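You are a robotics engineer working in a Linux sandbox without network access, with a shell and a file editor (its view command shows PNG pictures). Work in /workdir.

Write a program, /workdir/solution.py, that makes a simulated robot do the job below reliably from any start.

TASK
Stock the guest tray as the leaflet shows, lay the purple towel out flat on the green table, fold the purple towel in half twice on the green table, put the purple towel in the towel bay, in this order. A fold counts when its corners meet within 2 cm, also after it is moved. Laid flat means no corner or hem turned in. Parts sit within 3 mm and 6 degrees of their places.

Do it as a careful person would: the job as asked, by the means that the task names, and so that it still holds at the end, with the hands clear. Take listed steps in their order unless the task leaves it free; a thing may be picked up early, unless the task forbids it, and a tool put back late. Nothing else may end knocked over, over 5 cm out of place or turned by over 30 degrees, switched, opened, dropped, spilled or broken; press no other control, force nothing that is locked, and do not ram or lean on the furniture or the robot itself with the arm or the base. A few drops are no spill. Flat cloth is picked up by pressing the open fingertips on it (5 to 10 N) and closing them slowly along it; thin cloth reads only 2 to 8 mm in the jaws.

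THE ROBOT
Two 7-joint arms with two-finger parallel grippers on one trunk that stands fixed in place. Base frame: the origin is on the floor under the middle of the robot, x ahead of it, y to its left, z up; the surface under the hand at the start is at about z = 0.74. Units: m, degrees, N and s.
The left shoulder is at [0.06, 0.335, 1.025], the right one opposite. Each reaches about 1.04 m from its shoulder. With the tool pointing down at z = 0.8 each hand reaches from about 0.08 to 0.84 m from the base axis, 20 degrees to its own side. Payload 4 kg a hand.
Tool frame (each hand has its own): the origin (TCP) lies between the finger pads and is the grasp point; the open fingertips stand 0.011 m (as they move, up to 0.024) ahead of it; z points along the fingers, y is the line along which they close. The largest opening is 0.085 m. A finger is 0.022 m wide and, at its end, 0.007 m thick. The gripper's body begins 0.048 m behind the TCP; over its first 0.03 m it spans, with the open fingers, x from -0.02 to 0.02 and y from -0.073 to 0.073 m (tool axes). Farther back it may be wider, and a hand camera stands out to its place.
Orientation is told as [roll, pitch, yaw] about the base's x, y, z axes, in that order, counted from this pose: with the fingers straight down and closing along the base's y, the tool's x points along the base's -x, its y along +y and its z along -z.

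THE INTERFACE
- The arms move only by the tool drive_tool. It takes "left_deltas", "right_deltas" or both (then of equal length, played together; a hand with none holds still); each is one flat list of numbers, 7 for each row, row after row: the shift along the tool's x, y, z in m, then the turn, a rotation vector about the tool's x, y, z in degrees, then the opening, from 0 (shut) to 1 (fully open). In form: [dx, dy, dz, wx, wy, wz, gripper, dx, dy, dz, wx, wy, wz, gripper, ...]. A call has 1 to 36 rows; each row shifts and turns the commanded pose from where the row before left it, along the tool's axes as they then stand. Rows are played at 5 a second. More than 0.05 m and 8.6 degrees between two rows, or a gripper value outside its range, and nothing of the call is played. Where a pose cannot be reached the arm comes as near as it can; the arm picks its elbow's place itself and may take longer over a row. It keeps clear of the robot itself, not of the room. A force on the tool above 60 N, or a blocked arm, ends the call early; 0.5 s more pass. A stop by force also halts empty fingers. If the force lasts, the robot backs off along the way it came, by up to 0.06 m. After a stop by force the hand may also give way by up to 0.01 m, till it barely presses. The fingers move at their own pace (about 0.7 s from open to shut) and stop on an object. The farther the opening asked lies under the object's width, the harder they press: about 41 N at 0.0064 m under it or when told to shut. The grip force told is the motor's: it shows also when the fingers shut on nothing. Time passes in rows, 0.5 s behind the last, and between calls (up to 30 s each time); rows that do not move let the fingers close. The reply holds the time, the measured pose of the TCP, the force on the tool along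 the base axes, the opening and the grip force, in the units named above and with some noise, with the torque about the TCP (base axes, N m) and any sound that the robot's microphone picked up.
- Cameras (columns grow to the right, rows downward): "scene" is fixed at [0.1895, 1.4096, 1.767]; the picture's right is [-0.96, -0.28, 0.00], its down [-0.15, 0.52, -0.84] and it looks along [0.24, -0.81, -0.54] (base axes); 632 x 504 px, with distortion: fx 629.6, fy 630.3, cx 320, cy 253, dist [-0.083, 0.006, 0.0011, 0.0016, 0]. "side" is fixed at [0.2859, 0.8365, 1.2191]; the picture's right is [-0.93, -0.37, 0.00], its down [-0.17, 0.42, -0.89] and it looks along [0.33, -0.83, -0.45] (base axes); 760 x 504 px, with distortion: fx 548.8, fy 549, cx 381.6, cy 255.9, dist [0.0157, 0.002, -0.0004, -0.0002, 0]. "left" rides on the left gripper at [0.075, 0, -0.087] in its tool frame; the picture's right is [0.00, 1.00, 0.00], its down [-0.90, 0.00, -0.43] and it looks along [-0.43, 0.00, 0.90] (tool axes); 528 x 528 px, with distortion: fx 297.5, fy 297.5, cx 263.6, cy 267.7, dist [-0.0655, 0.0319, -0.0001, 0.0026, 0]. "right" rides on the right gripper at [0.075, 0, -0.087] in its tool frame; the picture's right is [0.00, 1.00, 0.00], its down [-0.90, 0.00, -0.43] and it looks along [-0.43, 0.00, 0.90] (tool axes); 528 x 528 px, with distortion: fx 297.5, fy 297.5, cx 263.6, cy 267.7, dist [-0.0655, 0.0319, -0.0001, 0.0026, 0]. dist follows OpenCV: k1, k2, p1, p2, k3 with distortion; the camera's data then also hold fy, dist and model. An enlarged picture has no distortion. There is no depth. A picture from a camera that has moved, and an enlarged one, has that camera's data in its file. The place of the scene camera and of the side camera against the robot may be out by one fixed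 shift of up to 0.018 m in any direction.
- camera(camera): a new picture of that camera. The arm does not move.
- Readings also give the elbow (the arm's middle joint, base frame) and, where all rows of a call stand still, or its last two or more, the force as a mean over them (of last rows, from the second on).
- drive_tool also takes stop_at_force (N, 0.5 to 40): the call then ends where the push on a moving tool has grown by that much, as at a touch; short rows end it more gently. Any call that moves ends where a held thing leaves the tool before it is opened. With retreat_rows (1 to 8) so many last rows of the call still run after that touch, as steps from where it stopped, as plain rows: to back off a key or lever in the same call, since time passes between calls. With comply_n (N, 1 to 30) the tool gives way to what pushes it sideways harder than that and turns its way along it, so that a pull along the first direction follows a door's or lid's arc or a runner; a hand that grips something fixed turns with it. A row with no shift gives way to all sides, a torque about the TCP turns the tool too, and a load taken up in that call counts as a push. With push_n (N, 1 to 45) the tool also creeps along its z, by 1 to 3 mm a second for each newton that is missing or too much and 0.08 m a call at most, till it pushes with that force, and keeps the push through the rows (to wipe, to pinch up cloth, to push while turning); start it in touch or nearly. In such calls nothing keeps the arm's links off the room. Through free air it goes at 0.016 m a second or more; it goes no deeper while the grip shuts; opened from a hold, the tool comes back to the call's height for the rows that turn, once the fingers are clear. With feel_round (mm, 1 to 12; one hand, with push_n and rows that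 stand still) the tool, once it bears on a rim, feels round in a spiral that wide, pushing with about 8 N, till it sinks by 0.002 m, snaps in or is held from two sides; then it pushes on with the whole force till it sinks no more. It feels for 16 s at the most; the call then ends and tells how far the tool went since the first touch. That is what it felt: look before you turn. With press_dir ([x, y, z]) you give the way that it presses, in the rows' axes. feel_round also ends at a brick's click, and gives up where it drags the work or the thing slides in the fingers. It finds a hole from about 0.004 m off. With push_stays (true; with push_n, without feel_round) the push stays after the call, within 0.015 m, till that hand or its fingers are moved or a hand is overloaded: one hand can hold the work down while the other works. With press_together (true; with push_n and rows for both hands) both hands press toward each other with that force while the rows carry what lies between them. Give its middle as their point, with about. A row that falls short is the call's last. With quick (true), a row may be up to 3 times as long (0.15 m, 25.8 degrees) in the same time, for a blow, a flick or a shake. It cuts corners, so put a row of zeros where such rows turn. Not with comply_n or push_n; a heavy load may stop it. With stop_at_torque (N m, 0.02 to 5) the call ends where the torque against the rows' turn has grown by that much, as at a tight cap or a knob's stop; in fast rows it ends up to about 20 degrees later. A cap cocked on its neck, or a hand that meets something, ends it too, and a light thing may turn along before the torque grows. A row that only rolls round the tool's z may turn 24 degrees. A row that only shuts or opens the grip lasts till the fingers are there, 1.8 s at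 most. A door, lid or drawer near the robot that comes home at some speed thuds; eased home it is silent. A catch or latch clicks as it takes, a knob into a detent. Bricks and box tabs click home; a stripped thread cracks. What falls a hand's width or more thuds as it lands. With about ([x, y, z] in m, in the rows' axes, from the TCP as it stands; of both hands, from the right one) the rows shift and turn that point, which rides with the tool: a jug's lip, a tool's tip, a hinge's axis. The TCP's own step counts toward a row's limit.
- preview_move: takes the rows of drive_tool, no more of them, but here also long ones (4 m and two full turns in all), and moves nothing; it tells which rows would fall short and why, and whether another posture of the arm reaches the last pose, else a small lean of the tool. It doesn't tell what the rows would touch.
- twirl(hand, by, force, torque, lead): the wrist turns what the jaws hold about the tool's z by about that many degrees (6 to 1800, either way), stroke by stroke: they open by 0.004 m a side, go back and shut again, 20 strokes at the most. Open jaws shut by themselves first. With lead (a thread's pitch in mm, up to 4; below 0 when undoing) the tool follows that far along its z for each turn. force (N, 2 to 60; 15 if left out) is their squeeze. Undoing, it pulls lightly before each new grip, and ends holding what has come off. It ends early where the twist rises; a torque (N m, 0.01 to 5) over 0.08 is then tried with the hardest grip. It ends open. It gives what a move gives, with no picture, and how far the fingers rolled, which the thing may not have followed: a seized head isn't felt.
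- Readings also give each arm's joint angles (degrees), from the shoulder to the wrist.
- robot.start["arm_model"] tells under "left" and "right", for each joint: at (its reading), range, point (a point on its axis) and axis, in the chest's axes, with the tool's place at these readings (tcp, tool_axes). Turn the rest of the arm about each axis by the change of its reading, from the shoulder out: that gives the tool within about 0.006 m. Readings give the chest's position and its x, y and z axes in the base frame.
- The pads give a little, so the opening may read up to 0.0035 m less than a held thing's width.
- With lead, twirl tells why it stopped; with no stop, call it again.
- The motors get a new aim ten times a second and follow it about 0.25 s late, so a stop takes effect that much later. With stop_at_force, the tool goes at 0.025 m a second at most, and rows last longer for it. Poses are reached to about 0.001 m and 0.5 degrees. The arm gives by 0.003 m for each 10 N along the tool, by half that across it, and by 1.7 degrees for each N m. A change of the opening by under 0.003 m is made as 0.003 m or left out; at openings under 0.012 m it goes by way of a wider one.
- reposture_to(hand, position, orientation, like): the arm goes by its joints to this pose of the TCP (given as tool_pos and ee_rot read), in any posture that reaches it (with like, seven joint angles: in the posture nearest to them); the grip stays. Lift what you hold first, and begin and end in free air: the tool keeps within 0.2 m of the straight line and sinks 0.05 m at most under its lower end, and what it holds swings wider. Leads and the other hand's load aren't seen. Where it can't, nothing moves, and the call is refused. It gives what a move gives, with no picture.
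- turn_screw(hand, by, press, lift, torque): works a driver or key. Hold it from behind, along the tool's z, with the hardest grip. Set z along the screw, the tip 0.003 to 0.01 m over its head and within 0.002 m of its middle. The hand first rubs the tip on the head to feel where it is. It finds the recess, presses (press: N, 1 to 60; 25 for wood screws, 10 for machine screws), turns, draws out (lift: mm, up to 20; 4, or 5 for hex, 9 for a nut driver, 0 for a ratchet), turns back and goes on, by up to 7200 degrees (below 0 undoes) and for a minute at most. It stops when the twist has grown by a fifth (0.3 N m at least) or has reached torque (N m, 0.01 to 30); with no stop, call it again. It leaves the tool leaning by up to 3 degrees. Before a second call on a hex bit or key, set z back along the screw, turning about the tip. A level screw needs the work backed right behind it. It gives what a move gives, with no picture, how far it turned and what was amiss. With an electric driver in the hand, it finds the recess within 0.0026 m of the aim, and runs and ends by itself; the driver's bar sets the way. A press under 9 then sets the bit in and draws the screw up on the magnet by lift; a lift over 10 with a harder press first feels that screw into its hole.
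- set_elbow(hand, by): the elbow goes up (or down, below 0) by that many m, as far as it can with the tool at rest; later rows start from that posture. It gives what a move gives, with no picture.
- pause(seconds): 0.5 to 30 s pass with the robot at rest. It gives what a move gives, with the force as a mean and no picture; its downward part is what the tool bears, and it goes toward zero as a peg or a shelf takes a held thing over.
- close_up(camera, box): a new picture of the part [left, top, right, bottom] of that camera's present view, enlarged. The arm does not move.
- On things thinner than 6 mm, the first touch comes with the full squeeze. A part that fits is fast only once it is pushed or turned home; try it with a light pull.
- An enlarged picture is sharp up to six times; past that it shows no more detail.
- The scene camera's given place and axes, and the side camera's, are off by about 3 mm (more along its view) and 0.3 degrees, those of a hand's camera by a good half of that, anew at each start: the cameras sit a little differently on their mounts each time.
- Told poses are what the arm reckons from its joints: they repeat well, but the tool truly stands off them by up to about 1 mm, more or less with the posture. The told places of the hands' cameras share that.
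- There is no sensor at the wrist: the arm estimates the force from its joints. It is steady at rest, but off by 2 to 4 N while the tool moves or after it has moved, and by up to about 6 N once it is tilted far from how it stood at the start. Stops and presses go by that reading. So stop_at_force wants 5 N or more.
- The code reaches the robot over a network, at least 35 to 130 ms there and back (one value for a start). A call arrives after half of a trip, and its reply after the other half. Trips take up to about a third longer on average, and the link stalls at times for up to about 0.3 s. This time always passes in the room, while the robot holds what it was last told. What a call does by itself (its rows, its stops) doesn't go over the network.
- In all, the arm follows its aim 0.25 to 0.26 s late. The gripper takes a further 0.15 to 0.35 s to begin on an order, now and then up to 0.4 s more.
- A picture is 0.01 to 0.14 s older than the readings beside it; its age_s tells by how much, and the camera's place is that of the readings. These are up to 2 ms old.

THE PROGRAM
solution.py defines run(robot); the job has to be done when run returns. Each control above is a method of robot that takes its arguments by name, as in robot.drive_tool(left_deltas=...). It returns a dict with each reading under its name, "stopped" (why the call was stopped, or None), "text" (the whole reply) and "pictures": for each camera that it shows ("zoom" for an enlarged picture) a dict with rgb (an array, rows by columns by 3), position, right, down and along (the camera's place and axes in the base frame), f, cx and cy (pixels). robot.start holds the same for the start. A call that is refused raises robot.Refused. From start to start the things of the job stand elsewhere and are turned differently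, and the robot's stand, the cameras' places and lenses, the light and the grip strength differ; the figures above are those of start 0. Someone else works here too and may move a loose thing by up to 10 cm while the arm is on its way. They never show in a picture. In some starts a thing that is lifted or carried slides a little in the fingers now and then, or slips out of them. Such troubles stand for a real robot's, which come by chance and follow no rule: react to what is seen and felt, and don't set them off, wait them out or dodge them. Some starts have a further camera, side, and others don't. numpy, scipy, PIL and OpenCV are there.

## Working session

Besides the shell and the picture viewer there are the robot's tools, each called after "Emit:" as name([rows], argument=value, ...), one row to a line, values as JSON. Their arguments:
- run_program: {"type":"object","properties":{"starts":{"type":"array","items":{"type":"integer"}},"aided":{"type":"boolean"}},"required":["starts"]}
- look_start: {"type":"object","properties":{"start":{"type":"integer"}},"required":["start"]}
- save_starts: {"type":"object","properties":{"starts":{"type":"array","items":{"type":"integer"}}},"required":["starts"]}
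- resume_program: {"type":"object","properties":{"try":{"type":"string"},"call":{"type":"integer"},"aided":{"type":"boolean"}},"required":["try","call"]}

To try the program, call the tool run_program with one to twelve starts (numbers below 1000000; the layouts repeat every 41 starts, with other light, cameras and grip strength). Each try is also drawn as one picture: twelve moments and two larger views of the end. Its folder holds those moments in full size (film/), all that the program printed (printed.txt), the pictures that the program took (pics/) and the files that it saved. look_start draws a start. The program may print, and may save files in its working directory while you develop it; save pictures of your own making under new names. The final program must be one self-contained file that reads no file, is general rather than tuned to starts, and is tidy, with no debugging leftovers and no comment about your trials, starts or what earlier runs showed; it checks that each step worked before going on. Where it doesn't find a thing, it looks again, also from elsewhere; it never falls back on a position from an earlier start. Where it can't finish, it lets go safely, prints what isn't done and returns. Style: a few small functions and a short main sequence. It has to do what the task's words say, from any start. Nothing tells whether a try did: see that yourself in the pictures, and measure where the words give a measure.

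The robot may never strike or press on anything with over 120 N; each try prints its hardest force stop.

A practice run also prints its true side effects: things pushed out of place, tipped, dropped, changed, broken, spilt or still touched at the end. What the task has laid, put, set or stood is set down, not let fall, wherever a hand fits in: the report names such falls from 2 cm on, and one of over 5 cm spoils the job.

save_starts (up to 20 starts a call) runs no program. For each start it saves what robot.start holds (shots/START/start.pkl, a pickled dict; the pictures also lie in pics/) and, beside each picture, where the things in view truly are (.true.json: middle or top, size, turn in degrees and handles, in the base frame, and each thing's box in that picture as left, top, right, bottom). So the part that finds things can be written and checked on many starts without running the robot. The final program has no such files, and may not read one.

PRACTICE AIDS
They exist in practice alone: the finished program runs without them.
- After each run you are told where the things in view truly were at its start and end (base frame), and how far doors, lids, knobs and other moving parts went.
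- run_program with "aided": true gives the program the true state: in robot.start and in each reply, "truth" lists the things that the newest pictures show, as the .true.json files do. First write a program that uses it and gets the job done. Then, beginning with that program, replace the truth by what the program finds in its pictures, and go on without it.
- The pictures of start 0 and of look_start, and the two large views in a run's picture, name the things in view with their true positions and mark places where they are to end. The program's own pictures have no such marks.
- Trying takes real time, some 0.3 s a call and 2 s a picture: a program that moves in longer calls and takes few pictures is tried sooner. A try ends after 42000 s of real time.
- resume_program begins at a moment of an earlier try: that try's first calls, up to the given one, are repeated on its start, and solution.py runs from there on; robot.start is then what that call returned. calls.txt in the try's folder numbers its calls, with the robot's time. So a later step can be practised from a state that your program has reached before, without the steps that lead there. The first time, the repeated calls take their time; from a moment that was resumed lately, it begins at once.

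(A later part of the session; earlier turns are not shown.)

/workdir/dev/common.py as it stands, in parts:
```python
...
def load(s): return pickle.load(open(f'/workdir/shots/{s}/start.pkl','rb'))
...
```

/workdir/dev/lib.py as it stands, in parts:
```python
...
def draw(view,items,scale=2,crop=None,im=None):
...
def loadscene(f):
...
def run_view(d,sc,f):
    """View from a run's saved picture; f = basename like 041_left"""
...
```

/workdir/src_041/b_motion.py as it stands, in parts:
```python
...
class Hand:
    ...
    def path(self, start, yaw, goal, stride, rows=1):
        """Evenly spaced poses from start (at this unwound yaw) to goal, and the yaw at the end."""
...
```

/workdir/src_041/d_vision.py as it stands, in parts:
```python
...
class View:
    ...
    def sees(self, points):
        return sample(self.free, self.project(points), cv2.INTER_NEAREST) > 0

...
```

```bash
cd /workdir && cat dev/t33.py dev/lib.py dev/sub.py; ls dev; ls runs | tail -30
```

```text
# offline re-survey of all tours in some runs
import sys; sys.path.insert(0,'dev')
from lib import *
import os
for f in sys.argv[1:]:
    d=os.path.dirname(f); n=int(os.path.basename(f)[1:4]); sc=loadscene(f); old={p:p.frame for p in sc.parts}
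    D=pickle.load(open(f,'rb')); T=[t for _,ts in D['all'] for t in ts or [] if 'centre' in t]
    pics=sorted(p for p in glob.glob(d+'/pics/*.json') if 'true' not in p and ('left' in p or 'right' in p))
    calls=[l for l in open(d+'/calls.txt')]
    cams=[i for i,l in enumerate(calls) if 'camera' in l]
    k=sum(1 for i in cams if int(calls[i].split()[0].rstrip(':.'))<=n)
    names=[os.path.basename(p)[:-5] for p in pics if not os.path.basename(p).startswith('000')][k-6:k]
    views=[run_view(d,sc,x) for x in names]
    todo=[p for p in sc.parts if not p.seated]
    for p in todo: p.lost=True; p.frame=None
    out=[]; t0=time.time()
    for p in todo:
        t=time.time(); s,F=best_of(sc.sightings(p,views)); p.lost=s<LIKELY; p.frame=F
        m=place(F,p.shape.middle); ts=[t for t in T if 'size' in t and abs(t['size'][0]-p.shape.size[0])<0.0016 and abs(t['size'][2]-p.shape.size[2])<0.002]
        tt=min(ts,key=lambda t:distance(m,t['centre'])); e=distance(m,tt['centre'])*1000
        out.append('%s %.2f %.0fmm t%.0f/%.0f %.0fs%s'%(p.name[:5],s,e,tilt_of(F),tt['tilt'],time.time()-t,' !!!' if e>9 or abs(tilt_of(F)-tt['tilt'])>25 else ''))
    print(f[5:],' | '.join(out),flush=True)
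import sys,glob,types
sys.path.insert(0,'/workdir/dev')
from common import load,truth,sheet,label
import pickle, time
exec(''.join(open(f).read() for f in sorted(glob.glob('/workdir/src/*.py'))))
np.set_printoptions(precision=4,suppress=True,linewidth=200)
def draw(view,items,scale=2,crop=None,im=None):
    im=cv2.resize(np.uint8(np.clip(view.rgb,0,1)*255),None,fx=scale,fy=scale,interpolation=cv2.INTER_CUBIC)
    for shape,frame in items:
        p,n,r=outline(shape,frame,view)
        for (u,v),s in zip(view.project(p),view.sees(p)):
            if abs(u)<2000 and abs(v)<2000: cv2.circle(im,(int(round((u+.5)*scale-.5)),int(round((v+.5)*scale-.5))),1 if scale>2 else 0,(255,0,0) if s else (0,0,255),-1)
    if crop is not None:
        c,h=crop; u,v=(view.project(c)*scale).astype(int); h=int(h*scale)
        im=cv2.copyMakeBorder(im,h,h,h,h,cv2.BORDER_CONSTANT); u=np.clip(u,0,im.shape[1]-2*h); v=np.clip(v,0,im.shape[0]-2*h); im=im[v:v+2*h,u:u+2*h]
    return im
def balance(v,g=None):
    g=np.float32((0.6,0.75,0.66)/v.table_colour()) if g is None else g
    v.rgb=v.rgb*g; return g
def show(T): 
    return '%s yaw %.2f tilt %.2f'%(np.round(T[:3,3]*1000,2),heading(T[:3,0]),angle_between(T[:3,2],Z))
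def toolof(d,h): return pose(d[h+'_tool_pos'],Rotation.from_euler('xyz',d[h+'_ee_rot'],degrees=True).as_matrix()@DOWN)
def survey_views(s,run='013'):
    P=pickle.load(open(f'runs/{run}_start{s}/survey.pkl','rb')); d=load(s); V={}
    for h in('left','right'):
        shots=[(d['pictures'][h],toolof(d,h),JAWS)]+[(p,p['tool'],p['width']) for p in P if p['hand']==h]
        m=camera_mount(shots); g=(0.6,0.75,0.66)/np.median([View(*x,m).table_colour() for x in shots],0)
        V[h]=[View(*x,m,g) for x in shots]; V[h+'m']=m
    return V
NAMES={'green rinsing cup':CUP,'green cup lid':LID,'toothbrush box':BOX,'white soap dish':DISH,'yellow soap bar':SOAP,'shampoo bottle':BLUE_BOTTLE,'body wash bottle':PINK_BOTTLE,'guest tray':TRAY,'leaflet':LEAFLET}
class FakeRobot:
    class Refused(Exception): pass
def loadscene(f):
    d=pickle.load(open(f,'rb')); r=FakeRobot(); r.start=d['latest']; sc=Scene(Arms(r))
    for t,(n,F,lost,seated) in zip([sc.tray,sc.board,sc.leaflet,*sc.parts],d['things']):
        t.frame,t.lost=F,lost
        if seated is not None: t.seated=seated
    sc.holders=[Thing('holder',HOLDER,F) for F in d['holders']]
    N=GRID.shape[0]*GRID.shape[1]; sc.table,sc.bare,sc.towel=[np.unpackbits(m)[:N].reshape(GRID.shape[:2])>0 for m in d['maps']]
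    sc.mounts={h:d['mounts'][h.name] for h in sc.arms.hands}; sc.balances={h:d['balances'][h.name] for h in sc.arms.hands}
    return sc
import json
def run_view(d,sc,f):
    """View from a run's saved picture; f = basename like 041_left"""
    h=f.split('_')[1]; hand=getattr(sc.arms,h); s=int(d.rstrip('/').split('start')[-1])
    def cam(p): return pose(p['position'],np.array([p['right'],p['down'],p['along']]).T)
    p=json.load(open(f'{d}/pics/{f}.json')); p['rgb']=cv2.imread(f'{d}/pics/{f}.png')[...,::-1].copy()
    p0=json.load(open(f'{d}/pics/000_{h}.json'))
    s0=load(s); rel=inverse(cam(s0['pictures'][h]))@toolof(s0,h)
    return View(p,cam(p)@rel,JAWS,sc.mounts[hand],sc.balances[hand])
def sub(p,a,b):
    p='/workdir/src/'+p; s=open(p).read(); assert s.count(a)==1,(p,a,s.count(a)); open(p,'w').write(s.replace(a,b))
def func(p,name,new):
    """replace a top-level def (or method when name is indented)"""
    import re
    p='/workdir/src/'+p; s=open(p).read(); ind=len(name)-len(name.lstrip())
    m=re.search(r'^%sdef %s\(.*\n(?:(?:%s.*|\s*)\n)*'%(' '*ind,name.strip(),' '*(ind+1)),s+'\n',re.M); assert m,(p,name)
    body=m.group(0); tail=body[len(body.rstrip('\n')):]
    open(p,'w').write((s[:m.start()]+(new.strip('\n')+tail if new.strip() else '')+s[m.end():]).rstrip('\n')+'\n')
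col.py
common.py
e1.py
e2.py
e3.py
e4.py
e5.py
e6.py
e7.py
e8.py
exp_base.py
fl.py
h_towel_old.py
kv.py
last.py
lib.py
mkexp.py
s1.py
st.py
sub.py
t1.py
t10.py
t11.py
t12.py
t13.py
t14.py
t15.py
t16.py
t17.py
t18.py
t19.py
t2.py
t20.py
t21.py
t22.py
t23.py
t24.py
t25.py
t26.py
t27.py
t28.py
t29.py
t3.py
t30.py
t31.py
t32.py
t33.py
t34.py
t35.py
t36.py
t37.py
t38.py
t39.py
t4.py
t40.py
t41.py
t42.py
t43.py
t44.py
t45.py
t46.py
t47.py
t48.py
t5.py
t6.py
t7.py
t8.py
t9.py
tl.sh
ts.py
var.py
x_box.py
xl.sh
y_exp_023.py
y_exp_033.py
y_rel.py
037_start26
037_start27
037_start30
037_start34
037_start35
037_start36
037_start39
038_start30
039_start30
040_start28
040_start30
040_start31
040_start33
040_start34
040_start35
040_start40
041_start1
041_start12
041_start14
041_start16
041_start17
041_start6
041_start9
042_start18
042_start19
042_start21
042_start22
042_start23
042_start25
042_start29
```

```bash
cd /workdir && cp -r src src_042 && sed -n 1,200p runs/042_start29/log.txt | cut -c1-220 | head -90; echo ------; sed -n 1,200p runs/042_start22/log.txt | cut -c1-220 | head -70; ls runs/042_start29 runs/042_start22
```

```text
[14 16 72] update tray 0.9 [ 458.5 -352.9  740.4] yaw 20.3 tilt 0.4
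[14 16 75] update board 0.73 [456.1 370.8 738.8] yaw 99.6 tilt 0.1
[14 16 75] update cup 0.78 [481.4 429.4 747.2] yaw -1.5 tilt 1.4
[14 16 77] update lid 0.83 [393.  415.5 749.7] yaw -8.2 tilt 1.3
[14 16 77] update toothbrush box 0.81 [572.1 406.2 747.7] yaw 101.1 tilt 0.3
[14 16 78] update toothbrush box 0.77 [561.4 464.4 746.8] yaw 97.2 tilt 0.4
[14 16 78] update soap dish 0.81 [307.2 445.9 746.3] yaw 107.6 tilt 8.2
[14 16 79] update soap 0.85 [429.2 320.6 747.7] yaw 99.8 tilt 1.3
[14 16 79] update shampoo 0.74 [579.6 331.2 748. ] yaw 1.5 tilt 0.2
[14 16 82] update body wash 0.71 [510.9 319.4 748.6] yaw 1.4 tilt 0.2
[15 16 130] update cup 1.04 [489.  436.2 744. ] yaw -2.2 tilt 5.9
[15 16 130] relay cup left 0.04 [ 400. -128.  740.] yaw 0.0 tilt 0.0 grip [ 0.   0.  70.4] yaw -135.0 tilt 180.0
[17 33 144] close cup [[1.3, 0.79], [0.71, 0.74]] [482.5 431.3 746.3] yaw -0.5 tilt 0.4
[17 33 144]   level 0.78 [482.7 431.4 747. ] yaw 0.8 tilt 0.0 TRUE err [0.7 0.4 0.5] yaw -80.0 tilt 0 z 0.784
[20 39 165] grip cup 0.056 0.056 17.3 [0.4 0.1 0. ] r[-0.1 -0.   0.2] [-9.0, 34.3, 6.7, 107.1, -5.8, 38.9, 156.2]
[23 48 216] in hand cup 0.79 [ 0.3 -0.2 -0. ] r[ 0.1  0.1 -0. ] | slid 0.78 [ 0.2 -0.2  0.7] r[ 0.1  0.3 -0. ]
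[23 48 216]    exp TRUE err [ 0.  -0.5  0.2] yaw -78.0 tilt 0 z 0.8 fit [-0.1 -0.7  0.2] y slid [ 0.1 -0.6 -0.5] y
[25 51 234] set down 0.3 [-1.6, 0.0, 1.8]
[26 52 238] seat cup 0.4 grip [ 0.   0.  70.4] yaw -30.0 tilt 180.0
[29 62 271] close cup [[1.2, 0.75], [0.72, 0.75]] [ 399.7 -126.6  738.5] yaw -1.3 tilt 0.8
[29 62 271]   level 0.76 [ 400.2 -127.9  740. ] yaw -0.3 tilt 0.0 TRUE err [0.2 0.1 0.5] yaw -78.0 tilt 0 z 0.777
[32 67 290] grip cup 0.056 0.0549 16.8 [-0.2  0.  -0.8] r[0.4 0.1 0.2] [35.5, 31.6, 7.0, 115.2, -6.9, 33.2, -53.9]
[34 70 316] in hand cup 0.84 [0.4 0.2 0. ] r[-0.1  0.1 -0. ] | slid 0.83 [0.3 0.2 0.5] r[-0.1  0.2 -0. ]
[34 70 316]    exp TRUE err [-0.3 -0.1  0.3] yaw -84.0 tilt 1 z 0.822 fit [-0.1 -0.4  0.3] y slid [-0.3 -0.3 -0.2] y
[34 70 316] tray 0.92 [ 461.8 -354.   739.8] yaw 20.1 tilt 0.3 moved [33, -11]
[36 72 326] in hand cup 0.86 [0.2 0.  0. ] r[-0.1  0.1 -0. ] | slid 0.86 [0.1 0.  0.4] r[-0.1  0.2 -0. ]
[36 72 326]    exp TRUE err [ 0.3 -0.2  0.6] yaw -84.0 tilt 1 z 0.811 fit [ 0.4 -0.3  0.6] y slid [ 0.3 -0.2  0.2] y
[36 72 326] tray 0.92 [ 462.  -354.3  740.4] yaw 20.1 tilt 0.1 moved [3, -3]
[39 76 349] lowered cup 7.4 [ 0.  -0.7 -7.4] r[-0.  -0.3 -0.2] [0.3, -2.1, 2.0] [23.3, 21.6, 10.9, 129.3, -8.9, 29.8, -45.1]
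[40 77 358]   again 6.4
[42 78 369] in hand cup 0.86 [-0.1 -0.1  0. ] r[ 0.1 -0.  -0. ] | slid 0.86 [-0.2 -0.2  0.4] r[ 0.1  0.  -0. ]
[42 78 369]    exp TRUE err [ 0.6 -1.  -0.1] yaw -85.0 tilt 1 z 0.812 fit [ 0.6 -0.9 -0.1] y slid [ 0.5 -0.7 -0.6] y
[42 78 369] tray 0.92 [ 462.4 -354.1  740.4] yaw 20.1 tilt 0.1 moved [4, 1]
[45 83 389] lowered cup 0.5 [-0.   0.9 -0.5] r[-0.2  0.1  0.2] [0.7, -2.8, 2.1] [23.9, 22.6, 11.1, 130.0, -8.8, 28.2, -45.9]
[50 86 406] check seated/free 0.81 0.82
[50 86 406] check cup 0.81 [-5, -7, -4] 1.1 TRUE err [ 1.1 -0.4  0.1] yaw -85.0 tilt 0 z 0.791
[51 86 409] update lid 1.03 [393.  416.4 749.2] yaw -4.9 tilt 6.3
[51 86 409] relay lid left 0.12 [ 400. -128.  740.] yaw 0.0 tilt 0.0 grip [ 0.   0.  39.1] yaw -90.0 tilt 180.0
[54 95 440] close lid [[0.82, 0.82], [0.61, 0.64]] [394.1 415.9 748.6] yaw -5.2 tilt 2.0
[54 95 440]   level 0.82 [394.1 416.9 747. ] yaw -4.9 tilt 0.0 TRUE err [0.1 0.9 0. ] yaw -80.0 tilt 0 z 0.761
[57 101 459] grip lid 0.015 0.0156 16.5 [-0.2 -0.2  0.5] r[ 0.4 -0.2 -0.1] [-7.0, 31.5, 10.4, 125.7, -13.5, 23.5, 123.2]
[58 103 464] stopped: stopped in row 6 (left hand): the held thing left the tool; the commanded pose is now the measured one []
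[58 103 464] Trouble: Trouble('stopped in row 6 (left hand): the held thing left the tool; the commanded pose is now the measured one')
[72 119 517] update tray 0.89 [ 458.5 -352.6  740.9] yaw 20.2 tilt 0.4
[72 119 517] update board 0.79 [455.9 370.9 738.5] yaw 99.6 tilt 0.2
[72 119 517] update toothbrush box 1.02 [573.1 407.4 746.9] yaw 100.8 tilt 0.6
[72 119 518] update toothbrush box 0.93 [562.  465.2 746.1] yaw 97.7 tilt 0.3
[72 119 518] update soap dish 0.93 [306.6 446.2 744.5] yaw 108.4 tilt 1.5
[72 119 518] update soap 1.13 [430.4 321.3 746.1] yaw 99.3 tilt 3.6
[72 119 519] update shampoo 0.96 [580.2 331.6 746.5] yaw 3.0 tilt 0.3
[72 119 519] update body wash 0.94 [511.2 319.7 747.2] yaw 0.2 tilt 0.1
[72 119 520] update lid 0.81 [394.8 416.5 748.1] yaw 7.7 tilt 1.2
[73 119 530] update lid 1.04 [394.7 417.6 747.6] yaw 10.9 tilt 11.0
[73 119 530] relay lid left 0.15 [ 396. -124.  740.] yaw 15.0 tilt 0.0 grip [ 0.   0.  39.1] yaw -105.0 tilt 180.0
[76 127 544] close lid [[0.79, 0.79], [0.65, 0.68]] [395.8 416.3 748.3] yaw 9.9 tilt 2.0
[76 127 544]   level 0.8 [395.9 417.2 747. ] yaw 9.9 tilt 0.0 TRUE err [-0.1  0.2 -0. ] yaw -81.0 tilt 0 z 0.761
[79 132 562] grip lid 0.015 0.0156 16.3 [0.2 0.3 0.3] r[ 0.3 -0.  -0.3] [-12.2, 31.4, 3.6, 125.1, -5.1, 23.3, 113.6]
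[80 135 572] stopped: stopped in row 11 (left hand): the held thing left the tool; the commanded pose is now the measured one []
[80 135 572] Trouble: Trouble('stopped in row 11 (left hand): the held thing left the tool; the commanded pose is now the measured one')
[81 136 575] TRUTH moved green cup lid [0.336, 0.382, 0.762] -132.0 142
[94 151 622] update tray 0.89 [ 458.7 -352.6  741.2] yaw 20.3 tilt 0.5
[94 151 623] update board 0.8 [456.  371.1 738.6] yaw 99.6 tilt 0.3
[94 151 623] update toothbrush box 0.98 [571.8 406.3 747.3] yaw 101.0 tilt 0.3
[94 151 624] update toothbrush box 0.88 [563.8 467.2 745.7] yaw 92.7 tilt 0.5
[94 151 625] update soap dish 1.0 [307.  444.8 745.5] yaw 107.6 tilt 8.2
[94 151 625] update soap 1.15 [431.  320.5 747.3] yaw 99.5 tilt 3.8
[94 151 625] update shampoo 1.01 [579.8 331.9 747.2] yaw 2.7 tilt 0.6
[94 151 626] update body wash 1.01 [510.7 319.5 748.2] yaw 0.6 tilt 0.2
[94 151 639] update lid 0.52 [1036.8  185.6  773.3] yaw 10.3 tilt 87.4
[95 151 691] Trouble: Trouble('neither hand can get at the lid')
[107 182 741] update tray 0.91 [ 458.2 -352.9  740.8] yaw 20.1 tilt 0.6
[107 182 741] update board 0.77 [456.1 371.1 738.3] yaw 99.5 tilt 0.3
[107 182 741] update toothbrush box 1.0 [571.4 405.7 746.4] yaw 98.8 tilt 0.4
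[107 182 742] update toothbrush box 1.02 [562.6 465.5 746.3] yaw 99.2 tilt 0.2
[107 182 742] update soap dish 1.0 [307.3 445.  746.6] yaw 108.2 tilt 1.4
[107 182 742] update soap 1.15 [429.9 319.8 746.5] yaw 99.8 tilt 2.0
[107 182 743] update shampoo 0.91 [577.1 331.  745.9] yaw 3.6 tilt 2.4
[107 182 743] update body wash 0.8 [511.5 319.  747.4] yaw 0.3 tilt 0.6
[107 182 760] update lid 0.41 [306.8 434.5 765.6] yaw -2.3 tilt 20.9
[108 182 806] update lid 0.47 [338.8 450.2 773.2] yaw 128.3 tilt 87.3
[108 182 808] relay lid left 5.27 [ 418. -128.  769.] yaw 180.0 tilt 90.0 grip [-23.6   0.   14. ] yaw 180.0 tilt 90.0
[111 215 845] close lid [[0.46, 0.46], [0.44, 0.47]] [328.6 440.2 777.4] yaw -1.7 tilt 103.2
[111 215 845]   level 0.53 [321.8 448.  776. ] yaw 18.8 tilt 90.0 TRUE err [-27.6  62.3  14. ] yaw -132.0 tilt 142 z 0.762
[113 218 858] close lid [[0.46, 0.46], [0.42, 0.45]] [311.  452.3 776.7] yaw -168.1 tilt 86.3
[113 218 858]   level 0.41 [311.6 450.7 769. ] yaw -174.2 tilt 90.0 TRUE err [-37.8  64.7   7. ] yaw -132.0 tilt 142 z 0.762
[113 218 858] Trouble: Trouble('the lid is no longer where it was')
[127 238 925] update tray 0.9 [ 458.5 -353.1  740. ] yaw 20.2 tilt 0.6
[127 238 926] update board 0.77 [456.4 371.1 738.3] yaw 99.6 tilt 0.3
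[127 238 926] update toothbrush box 1.01 [572.5 406.7 747.1] yaw 101.0 tilt 0.3
[127 238 927] update toothbrush box 0.96 [562.  465.2 746.4] yaw 97.8 tilt 0.2
------
[14 16 79] update tray 0.89 [ 550.8 -540.   738.6] yaw -62.6 tilt 0.1
[14 16 84] update board 0.76 [474.3 246.7 739.2] yaw 84.8 tilt 0.2
[14 16 84] update cup 0.84 [513.9 297.9 746.9] yaw 4.2 tilt 0.4
[14 16 86] update lid 0.84 [424.7 306.2 747.8] yaw -3.9 tilt 1.2
[14 16 87] update toothbrush box 0.83 [596.7 250.  747.5] yaw 84.7 tilt 0.6
[14 16 88] update toothbrush box 0.79 [602.  310.4 747.7] yaw 85.8 tilt 0.6
[14 16 89] update soap dish 0.78 [338.  149.6 742.8] yaw 121.6 tilt 9.6
[14 16 90] update soap 0.94 [436.2 203.9 746.6] yaw 84.3 tilt 5.4
[14 16 92] update shampoo 0.73 [360.  235.1 746.4] yaw 0.7 tilt 0.3
[14 16 93] update body wash 0.77 [514.1 182.3 747.4] yaw -0.6 tilt 0.4
[15 16 149] update cup 1.13 [522.2 297.5 744.1] yaw 6.3 tilt 5.2
[15 16 150] relay cup left 0.13 [ 356. -112.  740.] yaw 0.0 tilt 0.0 grip [ 0.   0.  70.4] yaw -150.0 tilt 180.0
[17 35 164] close cup [[1.31, 0.77], [0.72, 0.75]] [517.  299.  746.3] yaw 5.6 tilt 1.9
[17 35 164]   level 0.79 [514.2 298.7 747. ] yaw 5.9 tilt 0.0 TRUE err [1.2 0.8 0.5] yaw -95.0 tilt 0 z 0.784
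[20 40 189] grip cup 0.056 0.0548 19.4 [-0.4 -0.1 -0.8] r[-0.1 -0.1  0.3] [6.9, 36.2, 4.4, 102.7, -3.7, 41.2, 143.4]
[22 48 235] in hand cup 0.76 [-0.4 -0.2 -0. ] r[ 0.2 -0.2 -0. ] | slid 0.77 [-0.1 -0.3 -0.4] r[ 0.3 -0.2 -0. ]
[22 48 235]    exp TRUE err [ 1.3 -0.2  0.2] yaw -101.0 tilt 0 z 0.799 fit [ 1.6 -0.1  0.2] y slid [ 1.4 -0.3  0.6] y
[24 51 250] set down 0.1 [1.1, -0.4, 1.3]
[25 52 254] seat cup 0.57 grip [ 0.   0.  70.4] yaw -105.0 tilt 180.0
[28 63 304] close cup [[1.22, 0.75], [0.6, 0.63]] [ 353.9 -109.8  738.5] yaw 1.2 tilt 1.2
[28 63 304]   level 0.74 [ 354.5 -111.8  740. ] yaw 0.7 tilt 0.0 TRUE err [-0.5  0.3  0.5] yaw -102.0 tilt 0 z 0.777
[31 68 321] grip cup 0.056 0.0559 19.0 [-0.2  0.  -0.3] r[ 0.3 -0.1 -0.2] [45.5, 29.5, 12.1, 120.6, -11.3, 30.6, -129.9]
[33 74 358] in hand cup 0.8 [ 0.4  0.6 -0. ] r[-0.3  0.2 -0. ] | slid 0.81 [ 0.4  0.5 -0.1] r[-0.3  0.1 -0. ]
[33 74 358]    exp TRUE err [ 0.2 -0.3  0.1] yaw -120.0 tilt 1 z 0.818 fit [-0.3 -0.4  0.1] y slid [-0.2 -0.4  0.1] y
[33 74 358] tray 0.92 [ 551.2 -539.9  739.5] yaw -62.6 tilt 0.2 moved [3, 1]
[35 76 367] in hand cup 0.81 [ 0.1 -0.1 -0. ] r[-0.   0.1 -0. ] | slid 0.81 [ 0.1 -0.1 -0.1] r[-0.  0. -0.]
[35 76 367]    exp TRUE err [-0.6  0.1 -0.2] yaw -120.0 tilt 0 z 0.812 fit [-0.5 -0.  -0.2] y slid [-0.6 -0.  -0.2] y
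[35 76 367] tray 0.92 [ 551.1 -539.6  739.9] yaw -62.6 tilt 0.2 moved [0, 6]
[38 80 397] lowered cup -0.3 [0.  0.2 0.3] r[-0.1  0.   0.1] [0.5, -0.7, 0.1] [1.4, 50.4, 20.9, 72.6, -18.7, 59.9, -100.9]
[43 84 416] check seated/free 0.82 0.82
[43 84 416] check cup 0.82 [-3, 1, -6] 0.8 TRUE err [-0.9 -0.4 -0.1] yaw -120.0 tilt 0 z 0.791
[44 84 417] update lid 1.06 [425.2 306.5 748.6] yaw -2.9 tilt 4.6
[44 84 418] relay lid left 0.15 [ 356. -112.  740.] yaw 0.0 tilt 0.0 grip [ 0.   0.  39.1] yaw -135.0 tilt 180.0
[47 94 454] close lid [[0.83, 0.83], [0.62, 0.65]] [424.3 306.8 748.2] yaw -2.3 tilt 0.9
[47 94 454]   level 0.84 [424.8 307.1 747. ] yaw 0.9 tilt 0.0 TRUE err [0.8 1.1 0. ] yaw -95.0 tilt 0 z 0.761
[50 100 475] grip lid 0.015 0.0155 17.8 [ 0.5 -0.7  0. ] r[ 0.1 -0.5 -0.1] [9.7, 32.7, 8.2, 121.9, -9.6, 25.7, 143.5]
[51 104 491] INJECT slip lid row 10 [408.6 209.4 851.5] yaw -2.2 tilt 0.5
[51 104 491] Trouble: Trouble('injected slip')
[65 119 547] update tray 0.9 [ 550.2 -539.1  739.3] yaw -62.6 tilt 0.0
[65 119 547] update board 0.78 [474.3 246.4 738.5] yaw 84.8 tilt 0.4
[65 119 548] update toothbrush box 1.02 [596.2 250.1 748.1] yaw 84.6 tilt 0.5
[65 119 548] update toothbrush box 1.0 [602.2 310.3 747.7] yaw 84.9 tilt 0.6
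[65 119 548] update soap dish 0.94 [335.4 144.4 742.4] yaw 121.5 tilt 2.2
[65 119 548] update soap 1.18 [436.9 203.8 745.9] yaw 84.5 tilt 4.5
[65 119 549] update shampoo 0.9 [359.7 234.6 746.4] yaw 1.7 tilt 0.1
[65 119 549] update body wash 0.91 [515.4 182.4 747.6] yaw 1.1 tilt 1.5
[65 119 562] update lid 0.48 [307.1 130.7 774.7] yaw 143.7 tilt 93.1
[66 119 619] relay lid left 4.8 [356. -96. 740.] yaw -135.0 tilt 0.0 grip [-20.4   0.   30. ] yaw -0.0 tilt 120.0
[69 143 651] close lid [[0.27, 0.27], [0.22, 0.25]] [309.3 135.9 777. ] yaw -166.7 tilt 99.8
[69 143 651]   level 0.23 [298.9 128.5 769. ] yaw 29.9 tilt 90.0 TRUE err [-56.5 -39.7   7. ] yaw 1.0 tilt 142 z 0.762
[69 143 651] Trouble: Trouble('the lid is no longer where it was')
[83 163 729] update tray 0.91 [ 550.4 -539.4  738.8] yaw -62.6 tilt 0.1
[83 163 729] update board 0.79 [474.3 246.3 737.9] yaw 84.7 tilt 0.5
[83 163 730] update toothbrush box 1.03 [595.5 250.5 747.6] yaw 85.0 tilt 0.3
[83 163 730] update toothbrush box 0.97 [601.  310.3 746.7] yaw 84.0 tilt 0.2
[83 163 730] update soap dish 1.0 [335.9 146.8 743.3] yaw 121.5 tilt 7.7
[83 163 731] update soap 1.19 [436.  203.8 746.4] yaw 84.4 tilt 4.5
[83 163 731] update shampoo 0.89 [359.7 235.  746.2] yaw 4.7 tilt 0.5
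[83 163 732] update body wash 0.93 [513.6 182.5 748. ] yaw 1.4 tilt 0.2
[83 163 749] update lid 0.47 [310.3 123.3 774.9] yaw 148.0 tilt 93.8
[84 163 802] relay lid left 5.01 [ 356. -108.  740.] yaw -135.0 tilt 0.0 grip [-20.4   0.   30. ] yaw -0.0 tilt 120.0
[87 191 823] close lid [[0.26, 0.26], [0.23, 0.26]] [311.3 132.7 776.4] yaw 160.6 tilt 96.4
[87 191 823]   level 0.23 [299.8 128.6 769. ] yaw -139.2 tilt 90.0 TRUE err [-55.3 -40.1   7. ] yaw 1.0 tilt 142 z 0.762
[87 191 823] Trouble: Trouble('the lid is no longer where it was')
[101 211 885] update tray 0.86 [ 550.7 -540.2  739. ] yaw -62.6 tilt 0.3
[101 211 885] update board 0.76 [474.2 247.1 738.3] yaw 84.8 tilt 0.6
[101 211 886] update toothbrush box 0.99 [596.7 249.9 747.3] yaw 85.0 tilt 0.7
[101 211 886] update toothbrush box 1.02 [603.1 310.  747.9] yaw 84.2 tilt 1.0
[101 211 886] update soap dish 1.01 [338.6 148.4 744.6] yaw 121.9 tilt 18.9
[101 211 887] update soap 1.15 [437.2 205.7 746.9] yaw 85.5 tilt 5.8
runs/042_start22:
calls.txt
film
film.png
log.txt
pics
printed.txt
s014.pkl
s065.pkl
s083.pkl
s101.pkl
s119.pkl
s132.pkl
s151.pkl
s169.pkl
s187.pkl
s204.pkl
s222.pkl
s240.pkl
solution.py
v017_cup_close.pkl
v022_cup_relay.pkl
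v028_cup_close.pkl
v033_cup_seat.pkl
v035_cup_seat.pkl
v043_cup_check0.pkl
v043_cup_check1.pkl
v047_lid_close.pkl
v069_lid_close.pkl
v087_lid_close.pkl
v105_lid_close.pkl
v137_lid_close.pkl
v155_lid_close.pkl
v173_lid_close.pkl
v190_lid_close.pkl
v208_lid_close.pkl
v226_lid_close.pkl
v244_lid_close.pkl

runs/042_start29:
calls.txt
film
film.png
log.txt
pics
printed.txt
s014.pkl
s072.pkl
s094.pkl
s107.pkl
s127.pkl
s140.pkl
s153.pkl
s166.pkl
s179.pkl
s192.pkl
s205.pkl
s223.pkl
solution.py
v017_cup_close.pkl
v023_cup_relay.pkl
v029_cup_close.pkl
v034_cup_seat.pkl
v036_cup_seat.pkl
v042_cup_seat.pkl
v050_cup_check0.pkl
v050_cup_check1.pkl
v054_lid_close.pkl
v076_lid_close.pkl
v111_lid_close.pkl
v113_lid_close.pkl
v209_lid_close.pkl
```

```bash
cd /workdir && for d in runs/03[5-9]_* runs/04*; do n=$(grep -c "stopped:.*held thing left" $d/log.txt); if [ "$n" != 0 ]; then echo "== $d"; grep -B3 -A1 "stopped:.*held thing left" $d/log.txt | grep -E "grip [a-z ]+ 0\.|stopped:|TRUTH" | cut -c1-110; grep -A3 "stopped:.*held thing left" $d/log.txt | grep TRUTH | cut -c1-110; fi; done; grep -c SLID runs/03[5-9]_*/log.txt runs/04*/log.txt | grep -v ":0"
```

```text
== runs/035_start10
[215 370 1424] grip shampoo 0.03 0.03 17.6 [ 0.3  0.5 -0.8] r[0.3 0.3 0. ] [39.5, 62.5, 9.5, 46.1, -8.7, 56.6,
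[216 372 1430] stopped: stopped in row 5 (right hand): the held thing left the tool; the commanded pose is now
[233 397 1494] grip shampoo 0.03 0.0296 17.8 [-0.  -0.4 -0.6] r[-0.2  0.3  0. ] [40.4, 61.8, 12.2, 48.0, -11.1
[234 399 1503] stopped: stopped in row 10 (right hand): the held thing left the tool; the commanded pose is no
[251 425 1604] grip shampoo 0.03 0.03 17.7 [ 1.5 -0.6  0.4] r[-0.2 -0.1  0.3] [-3.3, 76.1, -21.6, 60.1, -49.8,
[252 430 1630] stopped: stopped in row 24 (right hand): the held thing left the tool; the commanded pose is no
[281 472 1747] grip shampoo 0.03 0.0296 16.6 [ 0.1  0.4 -0.8] r[-0.4 -0.3 -0. ] [38.2, 37.3, 16.3, 103.1, -15.
[282 479 1768] stopped: stopped in row 30 (right hand): the held thing left the tool; the commanded pose is no
[451 816 2833] grip body wash 0.03 0.03 17.1 [-0.7  0.3 -0.2] r[ 0.5 -0.2  0.3] [51.3, 38.0, 38.0, 113.8, -59.
[452 817 2840] stopped: stopped in row 5 (right hand): the held thing left the tool; the commanded pose is now
[283 484 1780] TRUTH moved shampoo bottle [0.685, -0.297, 0.755] 128.0 90
== runs/035_start20
[58 111 423] grip lid 0.015 0.0152 19.1 [-0.4  0.1 -0.3] r[ 0.  -0.  -0.1] [45.5, 38.4, 5.3, 109.3, -6.3, 32.5
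[59 113 430] stopped: stopped in row 8 (right hand): the held thing left the tool; the commanded pose is now t
[219 377 1375] grip soap dish 0.074 0.0747 18.9 [-0.6  0.4 -0.7] r[-0.3  0.2 -0.2] [13.9, 41.3, 30.1, 119.5, -
[220 379 1379] stopped: stopped in row 5 (left hand): the held thing left the tool; the commanded pose is now 
== runs/035_start24
[179 298 1117] grip cup 0.056 0.056 18.2 [-0.3 -0.1  0. ] r[-0.   0.2  0.1] [17.1, 39.0, -10.1, 99.8, 9.2, 42.
[180 299 1122] stopped: stopped in row 6 (left hand): the held thing left the tool; the commanded pose is now 
[341 555 1865] grip lid 0.015 0.0156 17.3 [-2.8  0.4 -2.6] r[-0.3 -0.2  0. ] [3.3, 68.0, -28.8, 48.2, 55.4, 62
[342 558 1875] stopped: stopped in row 10 (right hand): the held thing left the tool; the commanded pose is no
== runs/036_start10
[17 35 92] grip cup 0.056 0.0543 16.6 [-0.2  0.7  0.5] r[ 0.2 -0.1 -0.1] [22.4, 28.1, 11.0, 121.5, -9.8, 31.1,
[18 37 98] stopped: stopped in row 7 (left hand): the held thing left the tool; the commanded pose is now the 
[175 305 798] grip soap dish 0.074 0.0739 16.6 [-0.2 -0.1 -0.9] r[-0.2  0.1  0. ] [38.6, 38.6, 13.3, 112.8, -1
[176 307 803] stopped: stopped in row 7 (left hand): the held thing left the tool; the commanded pose is now t
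== runs/036_start24
[270 456 1337] grip body wash 0.03 0.0296 17.2 [ 0.2 -0.8 -0.6] r[0.2 0.  0.2] [-4.7, 55.3, -23.3, 64.8, 21.2,
[271 458 1342] stopped: stopped in row 5 (left hand): the held thing left the tool; the commanded pose is now 
== runs/036_start27
[17 31 101] grip cup 0.056 0.0552 16.5 [ 0.1  0.2 -1. ] r[-0.   0.2 -0. ] [12.1, 24.7, 18.4, 137.4, 9.6, 27.9,
[18 36 116] stopped: stopped in row 22 (left hand): the held thing left the tool; the commanded pose is now th
[165 295 797] grip toothbrush box 0.018 0.0176 16.7 [ 0.2 -0.5  0.3] r[-0. -0. -0.] [-6.6, 32.0, -1.8, 92.2, 1
[166 297 804] stopped: stopped in row 9 (left hand): the held thing left the tool; the commanded pose is now t
[19 37 120] TRUTH moved green rinsing cup [0.229, 0.055, 0.768] 64.0 91
== runs/036_start7
[31 45 144] grip cup 0.056 0.0555 17.7 [ 0.3 -0.6  0.2] r[-0.   0.2  0. ] [5.2, 39.1, 2.0, 96.5, -2.0, 44.6, 1
[32 51 164] stopped: stopped in row 29 (left hand): the held thing left the tool; the commanded pose is now th
[473 853 2407] grip body wash 0.03 0.0295 17.5 [-0.7  0.3  0.1] r[0.1 0.1 0.3] [-6.3, 53.8, -38.9, 77.0, 35.1,
[474 856 2415] stopped: stopped in row 9 (left hand): the held thing left the tool; the commanded pose is now 
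[33 53 168] TRUTH moved green rinsing cup [0.474, -0.152, 0.777] -75.0 0
[475 857 2422] TRUTH moved body wash bottle [0.603, 0.048, 0.755] 59.0 90
== runs/037_start27
[78 147 421] grip toothbrush box 0.018 0.0176 16.2 [-0.3 -0.4 -1.5] r[ 0.2 -0.2  0.3] [-2.4, 31.8, -6.4, 92.5,
[79 150 430] stopped: stopped in row 12 (left hand): the held thing left the tool; the commanded pose is now t
[274 492 1364] grip body wash 0.03 0.0292 20.8 [ 0.5 -0.1  0.2] r[-0.1 -0.5  0.1] [38.3, 60.8, -23.7, 53.9, 22
[275 494 1368] stopped: stopped in row 5 (right hand): the held thing left the tool; the commanded pose is now
== runs/041_start16
[229 408 1167] grip shampoo 0.03 0.03 18.5 [ 0.1 -0.3 -0.3] r[-0.  -0.5 -0. ] [-9.1, 49.3, -15.5, 75.8, 14.4, 
[230 410 1173] stopped: stopped in row 8 (left hand): the held thing left the tool; the commanded pose is now 
[297 524 1479] grip body wash 0.03 0.0297 18.8 [-0.7  0.2 -0. ] r[ 0.2 -0.3  0. ] [59.9, 52.5, 24.6, 71.6, -22
[298 527 1487] stopped: stopped in row 10 (right hand): the held thing left the tool; the commanded pose is no
== runs/042_start19
[62 126 556] grip lid 0.015 0.0157 20.3 [-0.4  0.3 -0.7] r[-0.1  0.3 -0.3] [51.3, 42.1, 6.7, 100.1, -6.9, 38.5
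[63 127 562] stopped: stopped in row 6 (right hand): the held thing left the tool; the commanded pose is now t
== runs/042_start25
[61 118 515] grip lid 0.015 0.0157 19.2 [ 0.3 -0.2  0.2] r[ 0.1 -0.3 -0.4] [37.1, 34.1, 8.1, 121.1, -11.3, 25.
[62 120 527] stopped: stopped in row 11 (right hand): the held thing left the tool; the commanded pose is now 
== runs/042_start29
[57 101 459] grip lid 0.015 0.0156 16.5 [-0.2 -0.2  0.5] r[ 0.4 -0.2 -0.1] [-7.0, 31.5, 10.4, 125.7, -13.5, 23
[58 103 464] stopped: stopped in row 6 (left hand): the held thing left the tool; the commanded pose is now th
[79 132 562] grip lid 0.015 0.0156 16.3 [0.2 0.3 0.3] r[ 0.3 -0.  -0.3] [-12.2, 31.4, 3.6, 125.1, -5.1, 23.3, 
[80 135 572] stopped: stopped in row 11 (left hand): the held thing left the tool; the commanded pose is now t
[81 136 575] TRUTH moved green cup lid [0.336, 0.382, 0.762] -132.0 142
runs/035_start10/log.txt:4
runs/035_start13/log.txt:1
runs/035_start20/log.txt:1
runs/035_start24/log.txt:22
runs/036_start10/log.txt:1
runs/036_start15/log.txt:1
runs/036_start2/log.txt:5
runs/036_start24/log.txt:2
runs/036_start27/log.txt:2
runs/036_start7/log.txt:5
runs/037_start27/log.txt:3
runs/037_start30/log.txt:1
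runs/037_start34/log.txt:2
runs/037_start35/log.txt:6
runs/037_start39/log.txt:1
runs/038_start30/log.txt:1
runs/039_start30/log.txt:1
runs/040_start28/log.txt:1
runs/040_start30/log.txt:1
runs/040_start31/log.txt:2
runs/040_start35/log.txt:2
runs/041_start16/log.txt:1
runs/041_start6/log.txt:2
runs/042_start18/log.txt:4
runs/042_start21/log.txt:1
runs/042_start23/log.txt:2
runs/042_start25/log.txt:3
```

```bash
cd /workdir && python3 dev/st.py 042 2>&1 | tail -12; grep -h "TRUTH moved" runs/042_*/log.txt | cut -c1-120
```

```text
042_start18  before A B D   8,  1   0,  1  -1,  0 | after   0, 14   0,  6  -9, 12 | change  -8, 12   0,  5  -8, 12
042_start19  before A B D  11, -6  10,-19   6, -3 | after   3,  4   5, -5   1,  8 | change  -8, 10  -5, 14  -5, 11
042_start21  before A B D  16,-13  17,-19   7, -2 | after   8, -3   9, -9   1, -1 | change  -9, 10  -8,  9  -6,  1
042_start23  before A B D  11, -5   1,-10   4, -3 | after   9,  3   3, -3   1,  6 | change  -2,  7   2,  7  -4,  9
042_start25  before A B D   3,  0  -5,  0  -4,  4 | after   4, 12   0, 10  -1,  7 | change   1, 12   5, 10   3,  3
before AB [5.1 4.9] [4.4 4.8] | before DC [ 2.5 -0.8] [4.3 2.7] | before AD [ 7.3 -3.6] [1.8 4. ] | before BC [ 4.7 -9.4] [7.9 8.8] | 
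after AB [1.3 6.1] [3.3 2.3] | after DC [-1.7  6.5] [3.9 4.1] | after AD [ 6.4 -0.6] [2.5 3.5] | after BC [ 3.4 -0.2] [3.5 7.1] | 
change AB [-3.8  1.2] [2.5 3.6] | change DC [-4.2  7.3] [3.7 4.4] | change AD [-0.9  3. ] [1.5 4.9] | change BC [-1.3  9.2] [4.6 3. ] | 
[378 724 2936] TRUTH moved body wash bottle [0.489, -0.198, 0.755] 110.0 90
[140 282 1176] TRUTH moved toothbrush box [0.646, -0.297, 0.775] 37.0 90
[370 736 3017] TRUTH moved body wash bottle [0.45, 0.277, 0.762] -8.0 90
[96 185 746] TRUTH moved green cup lid [0.289, -0.187, 0.754] -87.0 0
[81 136 575] TRUTH moved green cup lid [0.336, 0.382, 0.762] -132.0 142
```

```bash
cd /workdir && cat > dev/t49.py <<'EOF'
# show survey crops around a truth item
import sys; sys.path.insert(0,'dev')
from lib import *
import os
def tour_views(f):
    d=os.path.dirname(f); n=int(os.path.basename(f)[1:4]); sc=loadscene(f)
    D=pickle.load(open(f,'rb')); T=[t for _,ts in D['all'] for t in ts or [] if 'centre' in t]
    pics=sorted(p for p in glob.glob(d+'/pics/*.json') if 'true' not in p and ('left' in p or 'right' in p))
    calls=[l for l in open(d+'/calls.txt')]
    cams=[i for i,l in enumerate(calls) if 'camera' in l]
    k=sum(1 for i in cams if int(calls[i].split()[0].rstrip(':.'))<=n)
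    names=[os.path.basename(p)[:-5] for p in pics if not os.path.basename(p).startswith('000')][k-6:k]
    return sc,[run_view(d,sc,x) for x in names],T
if __name__=='__main__':
    ims=[]
    for f in sys.argv[2:]:
        sc,views,T=tour_views(f)
        t=[t for t in T if sys.argv[1] in t['name']][-1]; print(t); c=np.array(t['centre'])
        for v in views:
            if v.sees(c[None])[0]: ims.append(draw(v,[],4,(c,45)))
    cv2.imwrite('view/a.png',np.vstack([np.hstack((ims+[ims[0]*0]*3)[i:i+3]) for i in range(0,len(ims),3)])[...,::-1])
EOF
python3 dev/t49.py lid runs/042_start22/s065.pkl runs/042_start29/s094.pkl
```

```text
{'name': 'green cup lid', 'centre': [0.367, 0.176, 0.762], 'size': [0.057, 0.057, 0.028], 'yaw': 1.0, 'tilt': 142, 'foot_top_z': [0.732, 0.792]}
{'name': 'green cup lid', 'centre': [0.336, 0.382, 0.762], 'size': [0.057, 0.057, 0.028], 'yaw': -132.0, 'tilt': 142, 'foot_top_z': [0.727, 0.796]}
```

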